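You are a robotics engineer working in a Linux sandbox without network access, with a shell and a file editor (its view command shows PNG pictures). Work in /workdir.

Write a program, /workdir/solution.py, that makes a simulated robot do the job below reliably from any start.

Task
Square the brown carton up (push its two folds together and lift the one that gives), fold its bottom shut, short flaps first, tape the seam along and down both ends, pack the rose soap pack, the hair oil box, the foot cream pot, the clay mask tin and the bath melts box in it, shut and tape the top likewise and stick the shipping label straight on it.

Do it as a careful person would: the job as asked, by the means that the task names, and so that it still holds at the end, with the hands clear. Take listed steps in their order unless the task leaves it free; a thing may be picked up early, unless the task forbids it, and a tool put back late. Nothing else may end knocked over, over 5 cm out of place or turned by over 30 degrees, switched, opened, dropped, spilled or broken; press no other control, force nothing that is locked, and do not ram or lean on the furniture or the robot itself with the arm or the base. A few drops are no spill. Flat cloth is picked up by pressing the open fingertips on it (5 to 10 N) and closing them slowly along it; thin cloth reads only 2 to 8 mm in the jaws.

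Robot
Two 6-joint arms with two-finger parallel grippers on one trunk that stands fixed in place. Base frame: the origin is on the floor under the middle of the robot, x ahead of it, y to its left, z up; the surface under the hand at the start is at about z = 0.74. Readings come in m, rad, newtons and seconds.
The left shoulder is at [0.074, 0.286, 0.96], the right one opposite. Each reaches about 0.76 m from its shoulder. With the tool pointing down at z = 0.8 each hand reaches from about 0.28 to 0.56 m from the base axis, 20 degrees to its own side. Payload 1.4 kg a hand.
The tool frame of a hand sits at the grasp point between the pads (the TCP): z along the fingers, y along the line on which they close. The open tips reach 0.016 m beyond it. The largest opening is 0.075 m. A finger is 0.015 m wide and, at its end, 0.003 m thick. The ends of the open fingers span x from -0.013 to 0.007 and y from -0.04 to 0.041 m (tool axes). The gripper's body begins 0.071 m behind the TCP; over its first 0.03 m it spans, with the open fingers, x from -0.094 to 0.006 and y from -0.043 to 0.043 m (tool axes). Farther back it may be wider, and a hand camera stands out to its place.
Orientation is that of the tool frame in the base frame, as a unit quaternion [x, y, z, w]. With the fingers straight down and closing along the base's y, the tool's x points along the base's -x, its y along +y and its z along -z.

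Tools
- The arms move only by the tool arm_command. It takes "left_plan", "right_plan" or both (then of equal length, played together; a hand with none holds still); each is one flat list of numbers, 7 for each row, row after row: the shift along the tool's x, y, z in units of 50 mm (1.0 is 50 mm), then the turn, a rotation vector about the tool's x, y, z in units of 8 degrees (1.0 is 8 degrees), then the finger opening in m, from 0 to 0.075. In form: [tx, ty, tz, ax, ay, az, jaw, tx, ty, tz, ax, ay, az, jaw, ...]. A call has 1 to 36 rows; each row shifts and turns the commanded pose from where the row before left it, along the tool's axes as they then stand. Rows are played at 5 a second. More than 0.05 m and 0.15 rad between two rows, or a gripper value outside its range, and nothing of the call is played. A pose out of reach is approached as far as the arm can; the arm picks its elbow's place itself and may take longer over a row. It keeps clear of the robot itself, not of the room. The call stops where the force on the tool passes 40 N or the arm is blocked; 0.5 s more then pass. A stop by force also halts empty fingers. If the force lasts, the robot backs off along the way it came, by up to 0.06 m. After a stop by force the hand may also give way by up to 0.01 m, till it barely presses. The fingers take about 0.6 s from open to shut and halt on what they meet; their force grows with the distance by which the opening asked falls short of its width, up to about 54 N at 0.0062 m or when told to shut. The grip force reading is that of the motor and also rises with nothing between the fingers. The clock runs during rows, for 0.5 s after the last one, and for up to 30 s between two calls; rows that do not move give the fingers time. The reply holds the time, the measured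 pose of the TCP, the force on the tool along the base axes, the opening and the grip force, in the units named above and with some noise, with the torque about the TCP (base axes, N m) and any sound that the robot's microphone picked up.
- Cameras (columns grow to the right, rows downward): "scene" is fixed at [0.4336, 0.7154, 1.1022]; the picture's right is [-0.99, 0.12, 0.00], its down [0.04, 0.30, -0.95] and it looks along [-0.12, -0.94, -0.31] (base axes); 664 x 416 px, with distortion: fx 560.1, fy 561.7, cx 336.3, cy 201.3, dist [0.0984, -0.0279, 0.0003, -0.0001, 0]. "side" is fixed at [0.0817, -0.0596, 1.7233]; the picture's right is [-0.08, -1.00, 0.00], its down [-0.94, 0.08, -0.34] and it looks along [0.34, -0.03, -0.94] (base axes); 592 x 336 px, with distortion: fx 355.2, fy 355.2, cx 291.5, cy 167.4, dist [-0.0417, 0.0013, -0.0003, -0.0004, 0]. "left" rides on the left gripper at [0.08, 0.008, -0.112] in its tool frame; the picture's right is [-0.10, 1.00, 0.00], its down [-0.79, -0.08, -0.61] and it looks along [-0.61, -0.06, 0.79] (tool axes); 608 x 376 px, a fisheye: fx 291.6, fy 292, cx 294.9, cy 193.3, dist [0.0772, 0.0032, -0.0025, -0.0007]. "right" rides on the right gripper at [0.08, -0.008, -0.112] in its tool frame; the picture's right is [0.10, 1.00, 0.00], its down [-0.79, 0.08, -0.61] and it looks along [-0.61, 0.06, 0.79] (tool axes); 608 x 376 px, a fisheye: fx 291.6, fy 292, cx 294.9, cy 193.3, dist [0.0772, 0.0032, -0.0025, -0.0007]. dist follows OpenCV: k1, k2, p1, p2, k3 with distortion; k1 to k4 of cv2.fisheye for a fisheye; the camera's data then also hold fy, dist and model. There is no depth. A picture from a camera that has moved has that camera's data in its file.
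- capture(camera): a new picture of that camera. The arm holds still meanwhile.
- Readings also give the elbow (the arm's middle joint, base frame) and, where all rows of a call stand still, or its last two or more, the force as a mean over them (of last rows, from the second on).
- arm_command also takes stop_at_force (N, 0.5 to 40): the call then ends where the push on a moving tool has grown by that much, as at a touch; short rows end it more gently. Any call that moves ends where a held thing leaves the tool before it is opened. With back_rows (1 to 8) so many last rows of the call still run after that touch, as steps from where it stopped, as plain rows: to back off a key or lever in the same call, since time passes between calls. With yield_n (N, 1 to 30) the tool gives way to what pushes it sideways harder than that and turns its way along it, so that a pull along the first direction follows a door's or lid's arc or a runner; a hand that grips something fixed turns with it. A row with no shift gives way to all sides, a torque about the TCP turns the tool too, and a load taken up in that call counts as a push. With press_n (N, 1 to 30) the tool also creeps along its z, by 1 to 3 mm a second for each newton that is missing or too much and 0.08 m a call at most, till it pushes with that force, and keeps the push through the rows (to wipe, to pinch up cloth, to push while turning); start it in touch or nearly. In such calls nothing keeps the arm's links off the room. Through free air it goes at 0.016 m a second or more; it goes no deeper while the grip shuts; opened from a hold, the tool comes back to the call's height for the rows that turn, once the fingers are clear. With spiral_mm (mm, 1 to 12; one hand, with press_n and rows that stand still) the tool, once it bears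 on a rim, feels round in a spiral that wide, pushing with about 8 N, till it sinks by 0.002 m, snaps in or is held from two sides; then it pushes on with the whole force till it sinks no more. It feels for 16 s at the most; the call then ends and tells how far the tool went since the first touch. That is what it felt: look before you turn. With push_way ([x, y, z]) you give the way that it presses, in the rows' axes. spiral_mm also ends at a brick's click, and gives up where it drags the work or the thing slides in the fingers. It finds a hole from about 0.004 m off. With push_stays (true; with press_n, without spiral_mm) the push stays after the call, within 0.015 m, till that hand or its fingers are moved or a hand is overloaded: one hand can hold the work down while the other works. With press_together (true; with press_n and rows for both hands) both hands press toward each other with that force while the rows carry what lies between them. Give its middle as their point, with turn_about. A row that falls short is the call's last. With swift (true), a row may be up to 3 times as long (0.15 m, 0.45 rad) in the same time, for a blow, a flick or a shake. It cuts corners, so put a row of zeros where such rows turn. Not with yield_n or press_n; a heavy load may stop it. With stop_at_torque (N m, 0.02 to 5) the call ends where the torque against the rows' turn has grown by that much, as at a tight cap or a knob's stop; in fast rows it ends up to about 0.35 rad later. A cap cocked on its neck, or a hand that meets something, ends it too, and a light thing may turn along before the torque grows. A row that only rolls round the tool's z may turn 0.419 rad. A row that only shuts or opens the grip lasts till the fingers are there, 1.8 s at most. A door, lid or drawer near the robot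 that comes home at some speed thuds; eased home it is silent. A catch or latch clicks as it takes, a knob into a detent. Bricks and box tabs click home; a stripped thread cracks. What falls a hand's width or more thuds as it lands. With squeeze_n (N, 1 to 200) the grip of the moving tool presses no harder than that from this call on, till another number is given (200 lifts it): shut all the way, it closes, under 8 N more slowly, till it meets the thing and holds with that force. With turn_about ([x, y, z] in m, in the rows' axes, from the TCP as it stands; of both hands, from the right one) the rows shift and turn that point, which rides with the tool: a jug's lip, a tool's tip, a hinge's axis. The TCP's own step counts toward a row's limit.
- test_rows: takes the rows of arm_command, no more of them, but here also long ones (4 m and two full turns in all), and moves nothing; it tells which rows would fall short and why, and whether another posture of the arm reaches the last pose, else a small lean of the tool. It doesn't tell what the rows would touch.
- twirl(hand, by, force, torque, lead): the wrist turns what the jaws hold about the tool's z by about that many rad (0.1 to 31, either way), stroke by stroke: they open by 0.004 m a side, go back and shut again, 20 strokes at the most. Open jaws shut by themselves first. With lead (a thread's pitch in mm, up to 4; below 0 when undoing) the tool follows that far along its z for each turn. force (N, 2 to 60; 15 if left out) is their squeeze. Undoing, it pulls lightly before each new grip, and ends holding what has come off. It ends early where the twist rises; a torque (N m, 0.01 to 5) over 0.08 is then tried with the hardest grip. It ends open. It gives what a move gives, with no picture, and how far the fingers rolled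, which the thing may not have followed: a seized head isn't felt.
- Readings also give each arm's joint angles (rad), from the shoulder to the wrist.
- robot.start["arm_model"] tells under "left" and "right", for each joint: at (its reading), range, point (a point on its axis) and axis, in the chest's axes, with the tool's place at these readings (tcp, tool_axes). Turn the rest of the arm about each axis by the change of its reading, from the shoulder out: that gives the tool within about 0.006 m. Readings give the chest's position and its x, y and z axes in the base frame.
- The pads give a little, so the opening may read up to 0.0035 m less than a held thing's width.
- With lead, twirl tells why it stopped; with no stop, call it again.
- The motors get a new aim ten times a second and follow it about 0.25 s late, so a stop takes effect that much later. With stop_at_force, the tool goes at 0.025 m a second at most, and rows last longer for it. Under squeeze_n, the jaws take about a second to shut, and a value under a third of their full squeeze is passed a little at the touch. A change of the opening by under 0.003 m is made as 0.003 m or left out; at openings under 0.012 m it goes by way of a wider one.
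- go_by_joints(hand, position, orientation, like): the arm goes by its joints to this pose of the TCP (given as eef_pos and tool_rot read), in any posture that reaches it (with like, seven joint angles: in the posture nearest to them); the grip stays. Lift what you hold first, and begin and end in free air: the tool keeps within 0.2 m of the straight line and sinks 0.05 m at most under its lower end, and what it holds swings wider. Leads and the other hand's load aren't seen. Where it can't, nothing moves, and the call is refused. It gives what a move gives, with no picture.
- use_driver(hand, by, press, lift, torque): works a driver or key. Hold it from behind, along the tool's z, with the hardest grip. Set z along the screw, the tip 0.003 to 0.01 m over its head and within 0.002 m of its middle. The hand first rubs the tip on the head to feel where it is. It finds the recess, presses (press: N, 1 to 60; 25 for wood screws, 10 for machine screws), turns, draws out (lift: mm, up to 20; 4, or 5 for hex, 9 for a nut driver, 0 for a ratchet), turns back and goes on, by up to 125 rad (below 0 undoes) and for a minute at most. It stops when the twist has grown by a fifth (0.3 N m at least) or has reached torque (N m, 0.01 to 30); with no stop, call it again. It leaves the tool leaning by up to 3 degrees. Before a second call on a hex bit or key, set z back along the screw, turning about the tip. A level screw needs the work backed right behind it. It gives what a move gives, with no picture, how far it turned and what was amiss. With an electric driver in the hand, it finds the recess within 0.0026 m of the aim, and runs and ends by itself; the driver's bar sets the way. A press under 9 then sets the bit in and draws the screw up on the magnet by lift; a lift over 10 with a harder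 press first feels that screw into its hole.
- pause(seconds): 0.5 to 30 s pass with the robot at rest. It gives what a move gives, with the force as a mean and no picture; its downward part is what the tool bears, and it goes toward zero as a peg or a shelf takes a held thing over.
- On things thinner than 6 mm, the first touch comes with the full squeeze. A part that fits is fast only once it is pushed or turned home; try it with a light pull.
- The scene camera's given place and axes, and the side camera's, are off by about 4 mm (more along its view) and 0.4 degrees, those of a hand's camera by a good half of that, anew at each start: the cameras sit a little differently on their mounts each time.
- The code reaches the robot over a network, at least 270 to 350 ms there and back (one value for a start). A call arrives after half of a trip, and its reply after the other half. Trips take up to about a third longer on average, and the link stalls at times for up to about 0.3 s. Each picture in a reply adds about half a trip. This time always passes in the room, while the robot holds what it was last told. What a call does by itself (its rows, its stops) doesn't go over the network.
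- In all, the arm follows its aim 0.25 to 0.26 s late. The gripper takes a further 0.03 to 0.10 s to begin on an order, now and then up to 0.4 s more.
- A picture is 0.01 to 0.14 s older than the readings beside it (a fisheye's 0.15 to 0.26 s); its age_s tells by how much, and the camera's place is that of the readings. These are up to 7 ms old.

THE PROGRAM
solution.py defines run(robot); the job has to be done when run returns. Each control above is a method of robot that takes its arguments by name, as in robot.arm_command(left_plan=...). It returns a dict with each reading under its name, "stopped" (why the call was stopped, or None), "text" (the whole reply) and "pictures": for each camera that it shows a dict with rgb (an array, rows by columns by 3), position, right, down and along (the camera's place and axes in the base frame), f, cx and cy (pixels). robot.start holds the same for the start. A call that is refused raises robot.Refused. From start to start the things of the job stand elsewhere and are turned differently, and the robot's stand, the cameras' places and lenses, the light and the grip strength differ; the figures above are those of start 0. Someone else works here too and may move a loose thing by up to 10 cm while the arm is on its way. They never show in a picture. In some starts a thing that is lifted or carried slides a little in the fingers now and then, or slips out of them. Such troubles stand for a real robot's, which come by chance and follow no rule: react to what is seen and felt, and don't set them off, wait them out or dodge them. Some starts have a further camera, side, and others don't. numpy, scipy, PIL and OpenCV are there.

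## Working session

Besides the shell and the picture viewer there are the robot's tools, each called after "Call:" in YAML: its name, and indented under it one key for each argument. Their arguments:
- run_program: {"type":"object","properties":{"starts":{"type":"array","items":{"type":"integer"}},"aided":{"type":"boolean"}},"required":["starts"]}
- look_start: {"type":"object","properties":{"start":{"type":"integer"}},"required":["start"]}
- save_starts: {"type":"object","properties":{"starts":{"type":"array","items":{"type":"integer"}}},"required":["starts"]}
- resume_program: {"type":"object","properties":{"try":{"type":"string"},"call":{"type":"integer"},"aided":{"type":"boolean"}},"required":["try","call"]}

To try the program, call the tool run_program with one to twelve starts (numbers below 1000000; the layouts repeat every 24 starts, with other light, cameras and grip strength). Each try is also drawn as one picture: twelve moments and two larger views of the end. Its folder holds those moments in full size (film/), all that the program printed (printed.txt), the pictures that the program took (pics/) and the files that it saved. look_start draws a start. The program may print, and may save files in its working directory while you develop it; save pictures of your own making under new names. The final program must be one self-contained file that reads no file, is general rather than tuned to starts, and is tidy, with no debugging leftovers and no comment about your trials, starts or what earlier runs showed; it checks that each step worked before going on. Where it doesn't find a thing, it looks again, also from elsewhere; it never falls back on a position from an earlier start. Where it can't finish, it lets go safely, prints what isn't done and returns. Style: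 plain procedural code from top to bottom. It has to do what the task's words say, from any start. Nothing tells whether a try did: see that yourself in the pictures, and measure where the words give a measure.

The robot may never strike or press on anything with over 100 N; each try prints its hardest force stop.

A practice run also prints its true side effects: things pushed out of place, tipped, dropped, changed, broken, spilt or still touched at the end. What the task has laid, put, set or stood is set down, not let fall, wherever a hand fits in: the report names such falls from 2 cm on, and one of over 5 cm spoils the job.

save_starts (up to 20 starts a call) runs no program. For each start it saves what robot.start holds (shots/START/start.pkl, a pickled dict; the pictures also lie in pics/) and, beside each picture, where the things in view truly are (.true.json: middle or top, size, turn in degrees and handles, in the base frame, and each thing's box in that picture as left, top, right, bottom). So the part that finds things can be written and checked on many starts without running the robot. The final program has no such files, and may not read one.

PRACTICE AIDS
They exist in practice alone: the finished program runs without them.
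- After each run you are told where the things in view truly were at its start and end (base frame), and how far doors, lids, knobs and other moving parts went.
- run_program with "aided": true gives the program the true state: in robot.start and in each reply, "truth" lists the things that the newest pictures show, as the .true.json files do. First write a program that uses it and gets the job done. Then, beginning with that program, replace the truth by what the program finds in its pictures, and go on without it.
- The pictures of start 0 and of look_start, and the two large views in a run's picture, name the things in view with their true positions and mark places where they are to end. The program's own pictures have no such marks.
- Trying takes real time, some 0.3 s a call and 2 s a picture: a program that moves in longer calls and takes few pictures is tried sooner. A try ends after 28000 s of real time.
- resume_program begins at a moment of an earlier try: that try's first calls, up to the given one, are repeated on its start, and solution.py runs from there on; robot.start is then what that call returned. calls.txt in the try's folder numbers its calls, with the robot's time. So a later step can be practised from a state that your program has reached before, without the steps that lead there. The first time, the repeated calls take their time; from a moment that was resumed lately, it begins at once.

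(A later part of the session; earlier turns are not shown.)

```bash
cd /workdir; ls; wc -l src/*.py; cat build.py; cat exp/r.py; cat lg.sh
```

```text
__pycache__
ba.py
ba2.py
body.py
build.py
cal.py
crop.py
dev.py
exp
fitter.py
gen_poses.py
geo.py
gunm.py
kin.py
last.sh
lg.sh
lib.py
model.py
off.py
pics
runs
sh2.py
sheet.py
shots
solution.py
src
start0
steps.py
tab.py
tmp
tools_m.py
   59 src/dev.py
  221 src/p1_base.py
  130 src/p2_world.py
  230 src/p3_motion.py
   85 src/p4_vision.py
  195 src/p5_fit.py
  129 src/p6_things.py
  135 src/p7_survey.py
  112 src/p8_track.py
  161 src/p9a_square.py
   52 src/p9b_stand.py
  183 src/p9c_shut.py
   30 src/p9d_tape.py
 1722 total
"""build.py final | build.py EXP [text to add] | imported: load()"""
import sys,glob,re,os
os.chdir(os.path.dirname(os.path.abspath(__file__)))
def parts(): return ''.join(open(f).read() for f in sorted(glob.glob('src/p*.py')))
def dev(): return re.sub(r'#D ','',parts())+'\n'+open('src/dev.py').read()
open('lib.py','w').write(dev())
if __name__=='__main__':
    a=sys.argv[1:]
    if a and a[0]=='final': open('solution.py','w').write(re.sub(r'^ *#D .*\n','',parts(),flags=re.M).rstrip()+'\n')
    elif a: open('solution.py','w').write(dev()+'\n'+open(a[0]).read()+'\n'+'\n'.join(a[1:])+'\n')
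import glob
def run(robot):
    restore(robot, glob.glob('/workdir/runs/%s_start%d' % (FROM, start_no()))[0], MARK)
    try:
        for name, step in STEPS.items(): step(); mark(name)
    except Failed as e: log('FAILED', e)
    finally: save_pics()
#!/bin/bash
# lg.sh NNN [grep -v pattern]
cd /workdir; for d in $(ls -d runs/$1*); do echo "## $d"; grep -v "calibrate\|^found\|^travel\|STOPPED touch${2:+\|$2}" $d/log.txt | awk '/^     true/{sub(/^ +true/," T"); printf "%s",$0;next}{printf "\n%s",$0}' | tr -s ' ' | cut -c1-${W:-190} | tail -${N:-200}; echo; grep -A22 Traceback $d/printed.txt | tail -6; done
```

```bash
cd /workdir; cat src/p1_base.py src/p2_world.py
```

```text
"""Square up a flat carton, shut and tape it, pack it, seal it and label it.

Poses are 4 x 4 matrices in the base frame. Lengths are in metres, and angles
in degrees except for the joints.
"""
import itertools
import re

import cv2
import numpy as np
from scipy.spatial.distance import cdist
from scipy.spatial.transform import Rotation

X, Y, Z = np.eye(3)
TABLE = 0.74
HANDS = ("left", "right")
OTHER = {"left": "right", "right": "left"}
SIDE = {"left": 1, "right": -1}
OPEN = 0.075

# What is known of the robot and of the room, kept up to date during the job.
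S = {}


class Failed(Exception):
    """A step could not be done."""


# ------------------------------------------------------------------ geometry

def unit(v):
    v = np.asarray(v, float)
    return v / (np.linalg.norm(v, axis=-1, keepdims=True) + 1e-12)


def cos(degrees):
    return np.cos(np.radians(degrees))


def sin(degrees):
    return np.sin(np.radians(degrees))


def wrap(degrees, period=360):
    return (degrees + period / 2) % period - period / 2


def turn(axis, degrees):
    k = np.cross(np.eye(3), unit(axis))
    a = np.asarray(degrees, float)[..., None, None]
    return np.eye(3) + sin(a) * k + (1 - cos(a)) * (k @ k)


def frame(p=(0, 0, 0), R=np.eye(3)):
    p = np.asarray(p, float)
    T = np.zeros(np.broadcast_shapes(p.shape[:-1], R.shape[:-2]) + (4, 4))
    T[..., :3, :3], T[..., :3, 3], T[..., 3, 3] = R, p, 1
    return T


def flat(x, y, yaw, z=0.0):
    """A level frame."""
    return frame(np.stack(np.broadcast_arrays(x, y, z), -1), turn(Z, yaw))


def heading(T):
    return np.degrees(np.arctan2(T[1, 0], T[0, 0]))


def nudge(six):
    """A frame from a shift and a rotation vector in degrees."""
    return frame(six[:3], Rotation.from_rotvec(np.radians(six[3:])).as_matrix())


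def inverse(T):
    return np.linalg.inv(T)


def apply(T, points):
    return np.asarray(points) @ np.swapaxes(T[..., :3, :3], -1, -2) + (
        T[..., None, :3, 3] if np.ndim(points) > 1 else T[..., :3, 3])


def shifted(T, by):
    return frame(by) @ T


def turned(T, point, axis, degrees):
    return frame(point, turn(axis, degrees)) @ frame(-np.asarray(point)) @ T


def apart(A, B):
    """Distance and angle between two poses."""
    angle = Rotation.from_matrix(A[:3, :3].T @ B[:3, :3]).magnitude()
    return np.linalg.norm(A[:3, 3] - B[:3, 3]), np.degrees(angle)


def blend(A, B, t):
    v = Rotation.from_matrix(A[:3, :3].T @ B[:3, :3]).as_rotvec()
    R = A[:3, :3] @ Rotation.from_rotvec(v * t).as_matrix()
    return frame(A[:3, 3] + (B[:3, 3] - A[:3, 3]) * t, R)


def pointing(z, x):
    """Tool axes with the fingers along z and the camera on the side of x."""
    z = unit(z)
    x = unit(x - z * np.dot(x, z))
    return np.c_[x, np.cross(z, x), z]


def tip_at(point, R, x=0.0, y=0.0):
    """The pose that puts the spot (x, y) of the fingers' end on a point."""
    return frame(point - R @ [x, y, 0.016], R)


def grid(*values):
    return np.array(list(itertools.product(*values)), float)


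# ---------------------------------------------------------------- kinematics

LINKS = np.array([[0, 0, 0], [0.02, 0, 0], [0, 0, 0.264], [0.245, 0, 0.06],
                  [0.074, 0, 0], [0, 0, 0]])
LOWEST = np.array([-2.583, -1.536, 0.035, -1.536, 0.035, -2.059])
HIGHEST = np.array([3.019, 2.059, 3.054, 1.536, 3.107, 2.059])
STIFFNESS = np.array([250, 280, 200, 16, 14.5, 8])
FLANGE = frame([0.1663, 0, -0.044], turn(Y, 90))


def arm_base(hand):
    return np.array([0.06, 0.3 * SIDE[hand], 0.96])


def chain(hand, q):
    """Tool pose, joint places and joint axes of the ideal arm."""
    side = SIDE[hand]
    angles = np.degrees(q) - [0, 0, 90, 0, 90, 0]
    p = arm_base(hand) + np.zeros(angles.shape[:-1] + (3,))
    R = turn(Z, 0 * angles[..., 0])
    places, axes = [], []
    for k, axis in enumerate((-side * Z, Y, Y, Y, side * Z, -side * X)):
        p = p + R @ LINKS[k]
        places.append(p)
        axes.append(R @ axis)
        R = R @ turn(axis, angles[..., k])
    return frame(p, R) @ FLANGE, np.stack(places, -2), np.stack(axes, -2)


def solve_arm(hand, T):
    """Joint angles of the ideal arm for a pose, and the stretch to spare."""
    side = SIDE[hand]
    x, z = T[..., :3, 0], T[..., :3, 2]
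    wrist = (T @ inverse(FLANGE))[..., :3, 3] - arm_base(hand)
    out = unit(wrist * [1, 1, 0])
    pitch = np.arctan2(-z[..., 2], (z * out).sum(-1))
    pitch = np.where(pitch < -2, pitch + 2 * np.pi, pitch)
    swing = np.arcsin(np.clip((z * np.cross(Z, out)).sum(-1), -1, 1))
    down = -np.sin(pitch)[..., None] * out - np.cos(pitch)[..., None] * Z
    roll = np.arctan2((np.cross(down, x) * z).sum(-1), (down * x).sum(-1))
    r = (wrist * out).sum(-1) - 0.02 - 0.074 * np.cos(pitch)
    h = wrist[..., 2] + 0.074 * np.sin(pitch)
    upper, fore = 0.264, np.hypot(0.245, 0.06)
    bend = np.arccos(np.clip(
        (r * r + h * h - upper ** 2 - fore ** 2) / (2 * upper * fore), -1, 1))
    shoulder = np.arctan2(r, h) - np.arctan2(
        fore * np.sin(bend), upper + fore * np.cos(bend))
    elbow = bend + np.arctan2(0.06, 0.245)
    q = np.stack([-side * np.arctan2(out[..., 1], out[..., 0]), shoulder, elbow,
                  pitch - shoulder - elbow + np.pi / 2, np.pi / 2 + side * swing,
                  -side * roll], -1)
    return q, upper + fore - np.hypot(r, h)


def joint_error(hand, q, fault):
    """How far the joints truly are from their readings: offset, sag and play."""
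    T, places, axes = chain(hand, q)
    lumps = np.concatenate([(places[..., 1:4, :] + places[..., 2:5, :]) / 2,
                            places[..., 4:5, :],
                            apply(T, [[-0.03, 0, -0.09]])], -2)
    weights = 9.81 * np.triu(np.ones((5, 5))) * [1.4, 1.0, 0.45, 0.4, 0.7]
    lever = weights @ lumps - weights.sum(1)[:, None] * places[..., 1:, :]
    torque = (np.cross(Z, lever) * axes[..., 1:, :]).sum(-1)
    error = np.zeros(np.shape(q)) + fault[:6]
    error[..., 1:] += fault[18:23] * torque + fault[23:28] * np.tanh(torque / 0.05)
    return np.radians(error)


def footing(hand, fault):
    """How the arm truly stands. Its readings are about right low in front of it."""
    trusted = frame([0.46, 0.29 * SIDE[hand], 0.78], pointing(-Z, -X))
    q = solve_arm(hand, trusted)[0]
    tool = chain(hand, q + joint_error(hand, q, fault))[0]
    return frame(trusted[:3, 3]) @ nudge(fault[6:12]) @ frame(-tool[:3, 3])


def true_chain(hand, q, fault=None):
    """Where the tool and the joints truly are at these readings."""
    fault = S["fault"][hand] if fault is None else fault
    T, places, _ = chain(hand, q + joint_error(hand, q, fault))
    base = footing(hand, fault)
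    return base @ T, apply(base, places)


def joints_for(hand, T):
    """The readings at which the tool truly has a pose, and the room left (rad)."""
    fault = S["fault"][hand]
    true, spare = solve_arm(hand, inverse(footing(hand, fault)) @ T)
    q = true - joint_error(hand, true, fault)
    low, high = np.minimum(q, true) - LOWEST, HIGHEST - np.maximum(q, true)
    return q, np.minimum(np.minimum(low, high).min(-1), 10 * spare)


def loaded(hand, T, force, point=None):
    """The pose to ask of the soft joints so that at T a point pushes with a force."""
    q = joints_for(hand, T)[0]
    at, places, axes = chain(hand, q)
    point = apply(T, [0, 0, 0.016]) if point is None else point
    bent = chain(hand, q + np.cross(axes, point - places) @ force / STIFFNESS)[0]
    return T @ inverse(at) @ bent


# -------------------------------------------------------- shapes and clearance
# The robot and what it holds are balls (x, y, z, radius), and the things of the
# room are blocks (frame, half sizes, whether round).

HALF_LENGTH, HALF_WIDTH, HALF_HEIGHT = 0.105, 0.075, 0.048
FLAP, BOARD = 0.075, 0.0035
WALLS = ("near", "right", "far", "left")
ROBOT_FRAME = [(frame([0, 0, 0.78]), np.array([0.15, 0.45, 0.10]), False)]


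def block(x, y, z, T=np.eye(4), is_round=False):
    """The block that spans three ranges in a frame."""
    spans = np.array([x, y, z], float)
    return T @ frame(spans.mean(1)), np.abs(spans[:, 1] - spans[:, 0]) / 2, is_round


def moved(T, blocks):
    return [(T @ F, half, is_round) for F, half, is_round in blocks]


def carton_blocks(shear=90, upper=(0, 0, 0, 0), lower=(0, 0, 0, 0)):
    """Walls and flaps about the carton's middle: x along it, z through the tube."""
    slant = np.array([cos(shear), sin(shear), 0])
    a, b = HALF_LENGTH * X, HALF_WIDTH * slant
    blocks = []
    for k, (middle, along) in enumerate(((-b, X), (a, slant), (b, -X), (-a, -slant))):
        inward = np.cross(Z, along)
        wall = frame(middle - BOARD / 2 * inward, np.c_[along, inward, Z])
        half = (HALF_LENGTH, HALF_WIDTH)[k % 2]
        hinge = HALF_HEIGHT - 0.004 * (k % 2)
        thick = (-BOARD / 2, BOARD / 2)
        blocks.append(block((-half, half), thick, (-hinge, hinge), wall))
        half -= 0.003 * (k % 2)
        for up, angles in ((1, upper), (-1, lower)):
            fold = wall @ frame(up * hinge * Z, turn(X, -up * angles[k]))
            blocks.append(block((-half, half), thick, (0, up * FLAP), fold))
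    return blocks


def rod(a, b, radius, end_radius=None):
    end_radius = end_radius or radius
    n = int(np.linalg.norm(np.subtract(b, a)) / min(radius, end_radius)) + 2
    return np.c_[np.linspace(a, b, n), np.linspace(radius, end_radius, n)]


def hand_balls(opening):
    """Fingers, gripper body and camera in the tool frame."""
    finger = np.vstack([rod((0, 0, 0.011), (0, 0.012, -0.055), 0.007, 0.014),
                        rod((-0.002, 0, 0.011), (-0.042, 0.008, -0.04), 0.007, 0.014),
                        rod((-0.042, 0.01, -0.045), (-0.08, 0.014, -0.06), 0.014),
                        rod((-0.02, 0.012, -0.055), (-0.04, 0.012, -0.055), 0.015)])
    finger[:, 1] += opening / 2
    body = [rod((-0.074, y, -0.083), (-0.014, y, -0.083), 0.023)
            for y in (-0.025, 0, 0.025)]
    return np.vstack([finger, finger * [1, -1, 1, 1], *body,
                      rod((-0.044, 0, -0.11), (-0.044, 0, -0.18), 0.038),
                      rod((0, 0, -0.125), (0.07, 0, -0.122), 0.011),
                      [[0.085, 0, -0.119, 0.022]]])


def put(T, balls):
    places = apply(T, balls[:, :3])
    return np.concatenate([places, np.broadcast_to(balls[:, 3:], places[..., :1].shape)], -1)


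def arm_balls(hand, q, opening=None, with_load=True):
    """All balls of an arm at joint readings q (one posture or many)."""
    T, places = true_chain(hand, q)
    own = hand_balls(max(S["jaw"][hand], width(hand)) if opening is None else opening)
    if with_load and S["held"][hand] is not None:
        own = np.vstack([own, S["held"][hand]])
    t = np.linspace(0, 1, 7)[:, None]
    links = np.concatenate([places[..., [k], :] * (1 - t) + places[..., [k + 1], :] * t
                            for k in (1, 2, 3)], -2)
    links = np.concatenate([links, np.full(links[..., :1].shape, 0.047)], -1)
    return np.concatenate([put(T, own), links], -2)


def block_gap(balls, blocks):
    gap = np.full(balls.shape[:-2], 1.0)
    for T, half, is_round in blocks:
        local = np.abs((balls[..., :3] - T[:3, 3]) @ T[:3, :3])
        if is_round:
            local[..., 0], local[..., 1] = np.hypot(local[..., 0], local[..., 1]), 0
        out = local - half
        away = np.linalg.norm(np.maximum(out, 0), axis=-1) + np.minimum(out.max(-1), 0)
        gap = np.minimum(gap, (away - balls[..., 3]).min(-1))
    return gap


def ball_gap(balls, others):
    each = balls.reshape(-1, 4)
    gaps = (cdist(each[:, :3], others[:, :3]) - others[:, 3]).min(1) - each[:, 3]
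    return gaps.reshape(balls.shape[:-1]).min(-1)


def clearance(hand, q, opening=None, skip=()):
    """The gap between an arm and all that is not named in skip."""
    balls = arm_balls(hand, q, opening)
    blocks = [b for name, some in S["things"].items() if name not in skip for b in some]
    gap = block_gap(balls, blocks + ROBOT_FRAME)
    if "table" not in skip:
        gap = np.minimum(gap, (balls[..., 2] - balls[..., 3]).min(-1) - TABLE)
    if "arm" not in skip:
        gap = np.minimum(gap, ball_gap(balls, arm_balls(OTHER[hand], joints(OTHER[hand]))))
    return gap


def ease(hand, poses, opening=None, skip=()):
    """How comfortable each pose is, in metres of clearance or of reach."""
    q, room = joints_for(hand, np.asarray(poses))
    return np.minimum(room * 0.1, clearance(hand, q, opening, skip))


def choose(hand, poses_of, options, opening=None, skip=(), enough=0.015):
    """The first option whose poses are all comfortable, or else the best one."""
    best, chosen = -np.inf, None
    for option in options:
        poses = np.array(poses_of(*option))
        if joints_for(hand, poses)[1].min() * 0.1 <= best:
            continue
        score = ease(hand, poses, opening, skip).min()
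        if score > best + 0.001:
            best, chosen = score, tuple(option)
        if best >= enough:
            break
    #D log("choose", hand, poses_of.__name__, np.array(chosen), "ease %.3f" % best)
    return chosen, best
```

```bash
cd /workdir; cat src/p3_motion.py src/p8_track.py
```

```text
# -------------------------------------------------------------------- motion

def joints(hand):
    reading = S["reading"]
    T = frame(reading[hand + "_eef_pos"],
              Rotation.from_quat(reading[hand + "_tool_rot"]).as_matrix())
    return solve_arm(hand, T)[0]


def pose(hand):
    return true_chain(hand, joints(hand))[0]


def width(hand):
    return S["reading"][hand + "_width"]


def force(hand):
    return np.array(S["reading"][hand + "_force"])


def rebase(hand):
    """Take the place where the arm stands as the place where it is told to be."""
    S["sent"][hand] = chain(hand, joints(hand))[0]
    S["aim"][hand] = pose(hand)
    S["trim"][hand] = np.zeros(6)


def note(reply):
    S["reading"] = reply
    S["heard"] += [line for line in reply["text"].splitlines() if line.startswith("heard")]


def play(paths, **options):
    """Run through joint readings, row by row. Tells whether all rows were played."""
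    done, total = 0, len(next(iter(paths.values())))
    while done < total:
        rows = {}
        for hand, path in paths.items():
            q = np.array(path[done:done + 35]) + S["trim"][hand]
            poses = list(chain(hand, np.clip(q, LOWEST + 0.005, HIGHEST - 0.005))[0])
            rows[hand + "_plan"] = []
            for T in poses:
                step = inverse(S["sent"][hand]) @ T
                shift = step[:3, 3] / 0.05
                spin = Rotation.from_matrix(step[:3, :3]).as_rotvec(degrees=True) / 8
                shift, spin = (v / max(1, np.linalg.norm(v) / 0.995) for v in (shift, spin))
                rows[hand + "_plan"] += [*shift.tolist(), *spin.tolist(), S["jaw"][hand]]
                S["sent"][hand] = S["sent"][hand] @ nudge(np.r_[shift * 0.05, spin * 8])
        note(S["robot"].arm_command(**rows, **options))
        why = S["reading"]["stopped"]
        if not why:
            done += len(poses)
        elif "left the tool" in why and all(S["held"][hand] is None for hand in paths):
            done += max(1, min(len(poses) - 1, int(re.search(r"row (\d+)", why + " row 1")[1]) - 1))
            for hand in paths:
                S["sent"][hand] = chain(hand, joints(hand))[0]
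        else:
            for hand in paths:
                rebase(hand)
            return False
    return True


def move(left=None, right=None, step=0.025, **options):
    """Move one hand or both in straight lines through a pose or a list of poses."""
    ways = {hand: np.reshape(way, (-1, 4, 4))
            for hand, way in zip(HANDS, (left, right)) if way is not None}
    dense = {hand: [] for hand in ways}
    for goals in zip(*ways.values()):
        sizes = np.array([apart(S["aim"][h], T) for h, T in zip(ways, goals)])
        rows = int((sizes / [step, min(6, step * 400)]).max()) + 1
        for hand, T in zip(ways, goals):
            dense[hand] += [blend(S["aim"][hand], T, (k + 1) / rows) for k in range(rows)]
            S["aim"][hand] = T
    paths = {}
    for hand, poses in dense.items():
        q, room = joints_for(hand, np.array(poses))
        #D check_path(hand, q, room)
        if room.min() < -0.25:
            for each in ways:
                rebase(each)
            raise Failed("a place is out of reach of the %s arm" % hand)
        paths[hand] = np.clip(q, LOWEST, HIGHEST)
    return play(paths, **options)


def settle(*hands, within=0.0015):
    """In free air, trim the joints' aims until the hands are where they should be."""
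    for _ in range(2):
        paths = {}
        for hand in hands:
            distance, angle = apart(pose(hand), S["aim"][hand])
            if distance > within or angle > 1.2:
                q = joints_for(hand, S["aim"][hand])[0]
                trim = S["trim"][hand] + 0.8 * (q - joints(hand))
                S["trim"][hand] = np.clip(trim, -0.04, 0.04)
                paths[hand] = [q, q]
        if paths:
            play(paths)


def go(hand, way, **options):
    """Move in straight lines to a free place and arrive there exactly."""
    done = move(**{hand: way}, **options)
    if done:
        settle(hand)
    return done


def slide(hand, by, **options):
    return move(**{hand: shifted(S["aim"][hand], by)}, **options)


def touch(hand, point, R, spot=(0, 0), push=None):
    """The pose that puts a spot of the fingers' end on a point, and makes it push."""
    T = tip_at(point, R, *spot)
    return T if push is None else loaded(hand, T, push, point)


def feel(hand, way, push=7):
    """Go along a way until something is touched. Tells whether it was."""
    return not slide(hand, way, step=0.005, stop_at_force=push)


def grip(hand, opening, **options):
    S["jaw"][hand] = opening
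    note(S["robot"].arm_command(**{hand + "_plan": [0.0] * 6 + [opening]}, **options))
    if S["reading"]["stopped"]:
        rebase(hand)


def wait(seconds):
    note(S["robot"].pause(seconds=seconds))


def joint_line(hand, a, b):
    """Postures from a to b, close enough together to be rows."""
    steps = np.diff(chain(hand, np.linspace(a, b, 21))[0], axis=0)
    shift = np.linalg.norm(steps[:, :3, 3], axis=1).max()
    spin = np.linalg.norm(steps[:, :3, :3], axis=(1, 2)).max() / np.sqrt(2)
    rows = max(20 * shift / 0.035, 20 * spin / 0.135, np.abs(b - a).max() / 0.13)
    return np.linspace(a, b, int(rows) + 2)[1:]


def plan(hand, start, goal, opening, skip):
    """Corner postures of a free way, found by growing a tree from each end."""
    ends = np.array([start, goal])
    tight = clearance(hand, ends, opening, skip) - 0.003

    def free(a, b):
        q = joint_line(hand, a, b)
        needed = (tight + 0.04 * cdist(q, ends)).min(1)
        return (clearance(hand, q, opening, skip) > np.minimum(needed, 0.025)).all()

    def way_back(tree, k):
        return [] if k is None else [tree[k][0]] + way_back(tree, tree[k][1])

    def nearest(tree, q):
        return int(cdist([q], [node for node, _ in tree]).argmin())

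    random = np.random.default_rng(0)
    trees = [[(start, None)], [(goal, None)]]
    way = [start, goal] if free(start, goal) else None
    for k in range(1500):
        if way:
            break
        mine, theirs = trees[k % 2], trees[1 - k % 2]
        middle = start + (goal - start) * random.random() - [0, 0.15, 0.1, 0, 0, 0]
        sample = np.clip(random.normal(middle, 0.3 + k / 1500), LOWEST + 0.05, HIGHEST - 0.05)
        sample[2] = max(sample[2], 0.4)
        i = nearest(mine, sample)
        towards = sample - mine[i][0]
        q = mine[i][0] + towards * min(1, random.uniform(0.1, 0.8) / np.linalg.norm(towards))
        if free(mine[i][0], q):
            mine.append((q, i))
            j = nearest(theirs, q)
            if free(q, theirs[j][0]):
                way = way_back(mine, len(mine) - 1)[::-1] + way_back(theirs, j)
                way = way[::-1] if k % 2 else way
    if not way:
        raise Failed("no free way for the %s arm" % hand)
    corners = [0]
    while corners[-1] < len(way) - 1:
        i = corners[-1]
        corners.append(next(j for j in range(len(way) - 1, i, -1)
                            if j == i + 1 or free(way[i], way[j])))
    return [way[i] for i in corners]


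def travel(hand, goal, opening=None, skip=(), exact=True):
    """Go round everything to a pose in free air."""
    end, room = joints_for(hand, goal)
    if room < -0.1:
        raise Failed("a place is out of reach of the %s arm" % hand)
    widest = max(width(hand), S["jaw"][hand], opening or 0)
    if opening is not None:
        S["jaw"][hand] = opening
    for _ in range(3):
        start = joints_for(hand, S["aim"][hand])[0]
        corners = plan(hand, start, np.clip(end, LOWEST, HIGHEST), widest, skip)
        path = [q for a, b in zip(corners, corners[1:]) for q in (*joint_line(hand, a, b), b)]
        S["aim"][hand] = goal
        #D log("travel", hand, len(corners), "corners", len(path), "rows")
        if play({hand: path}):
            if exact:
                settle(hand)
            return
        slide(hand, 0.02 * Z)
    raise Failed("the %s arm is held up on its way" % hand)


def park(hand):
    """Take a hand out of the way and out of the pictures."""
    T = frame([0.24, 0.42 * SIDE[hand], 1.03], pointing([0.3, 0.1 * SIDE[hand], -1], -X))
    if apart(S["aim"][hand], T)[0] > 0.02:
        travel(hand, T, exact=False)


def begin(robot):
    S.clear()
    S.update(robot=robot, reading=robot.start, heard=[], things={}, places={},
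             sent={}, aim={}, trim={}, mount={}, fixed={}, white={}, busy=[],
             fault=dict.fromkeys(HANDS, USUAL_FAULT),
             jaw=dict.fromkeys(HANDS, OPEN), held=dict.fromkeys(HANDS))
    for hand in HANDS:
        rebase(hand)
        S["mount"][hand] = inverse(pose(hand)) @ given_frame(robot.start["pictures"][hand])


# ---------------------------------------------------------- keeping track of things
# The carton's frame lies on the table under it: s (axis u) runs along it to the
# right, and t (axis v) across it, away from the robot.

def axes():
    R = turn(Z, S["places"]["carton"][2])
    return R[:, 0], R[:, 1]


def at(s, t, z):
    return apply(flat(*S["places"]["carton"][:3], TABLE), [s, t, z])


def lying(x, y, yaw, shear):
    return moved(lying_frame(x, y, yaw, shear), carton_blocks(shear, lower=S["lower"]))


def hinge_height():
    """How high the upper rim of the standing carton is over the table."""
    return 2 * HALF_HEIGHT + (BOARD / 2 if S["lower"][0] else FLAP)


def standing(x, y, yaw, shear, *upper):
    T = flat(x, y, yaw, TABLE + hinge_height() - HALF_HEIGHT)
    return moved(T, carton_blocks(shear, upper, S["lower"]))


def expect(shape, *values):
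    """Note the form that the carton has, or should have by now."""
    S["shape"], S["places"]["carton"] = shape, np.array(values, float)
    S["things"]["carton"] = shape(*values)


def all_but(*names):
    return [b for name, some in S["things"].items() if name not in names for b in some]


def look_at(hand, target, away=0.2):
    """Bring a hand's camera to where it has a good view of a point."""
    out = unit((target - arm_base(hand)) * [1, 1, 0])

    def viewing(more, swing, lean):
        way = turn(Z, swing * SIDE[hand]) @ out
        z = sin(lean) * way - cos(lean) * Z
        return [frame(target - (away + more) * z, pointing(z, -way))]

    how, _ = choose(hand, viewing, grid([0, 0.06, 0.12], [0, -25, 25], [35, 20, 50, 5]), enough=0.02)
    travel(hand, viewing(*how)[0], exact=False)


def snaps(*hands):
    return [snap(name) for name in (*fixed_cameras(), *hands)]


def support(pics, blocks, cover):
    """The share of a shape's edges that the pictures show."""
    weights = [each[-1] for each in sightings(pics, blocks, cover, 2)]
    return sum(w.sum() for w in weights) / (sum(len(w) for w in weights) + 10)


def fit_carton(pics, guess):
    spread = [0.015, 0.015, 5, 6, 8, 8, 8, 8][:len(guess)]
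    return fit(pics, S["shape"], guess, spread, all_but("carton"), (12, 8, 5, 3, 2.5))[:2]


def search_carton(pics):
    """Guesses at where the carton has got to, by its colour."""
    x, y, yaw, *form = S["places"]["carton"]
    inside = filling(S["shape"](0, 0, 0, *form), 3)
    low, high = inside.min(0), inside.max(0)
    around = ring(*(low + high)[:2] / 2, TABLE, *(high - low)[:2] * 0.65 + 0.02, 16)
    near = np.arange(-0.12, 0.13, 0.03)
    found = search(pics, [(inside, CARD, 0.85), (around, WOOD, 0.15)],
                   grid(x + near, y + near, yaw + np.arange(-30, 31, 10)), (0.03, 0.03, 10), 2)
    return [np.r_[place + [0, 0, more], form] for place, _ in found for more in (0, -12, 12)]


def see_carton(*hands, scan=()):
    """Find the carton anew, scanning some values (index, choices). Tells whether it has moved."""
    before = S["places"]["carton"]
    for attempt in range(3):
        pics = snaps(*hands)
        values = before.copy()
        for k, choices in scan:
            tries = [np.where(np.arange(len(values)) == k, choice, values) for choice in choices]
            values = max(tries, key=lambda v: support(pics, S["shape"](*v), all_but("carton")))
        values, share = fit_carton(pics, values)
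        #D log("   seen", values, "%.2f" % share, compare(values))
        if share < 0.42:
            values, share = max([(values, share)] + [fit_carton(pics, guess)
                                for guess in search_carton(pics)], key=lambda each: each[1])
            #D log("   searched", values, "%.2f" % share, compare(values))
        if share > 0.3:
            expect(S["shape"], *values)
            return np.linalg.norm((values - before)[:3] * [1, 1, 0.003]) > 0.015
        hands = [hand for hand in HANDS if hand not in S["busy"]]
        for hand in hands:
            look_at(hand, at(0, 0, 0.08), 0.24 + 0.06 * attempt)
    raise Failed("the carton is not seen")


def approach(hovers, opening):
    """Bring hands to the poses that hovers() gives, anew if the carton turns out to have moved."""
    for _ in range(4):
        poses = hovers()
        for hand, T in poses.items():
            travel(hand, T, opening, exact=False)
        if not see_carton(*poses):
            return
    raise Failed("the carton does not stay in its place")
```

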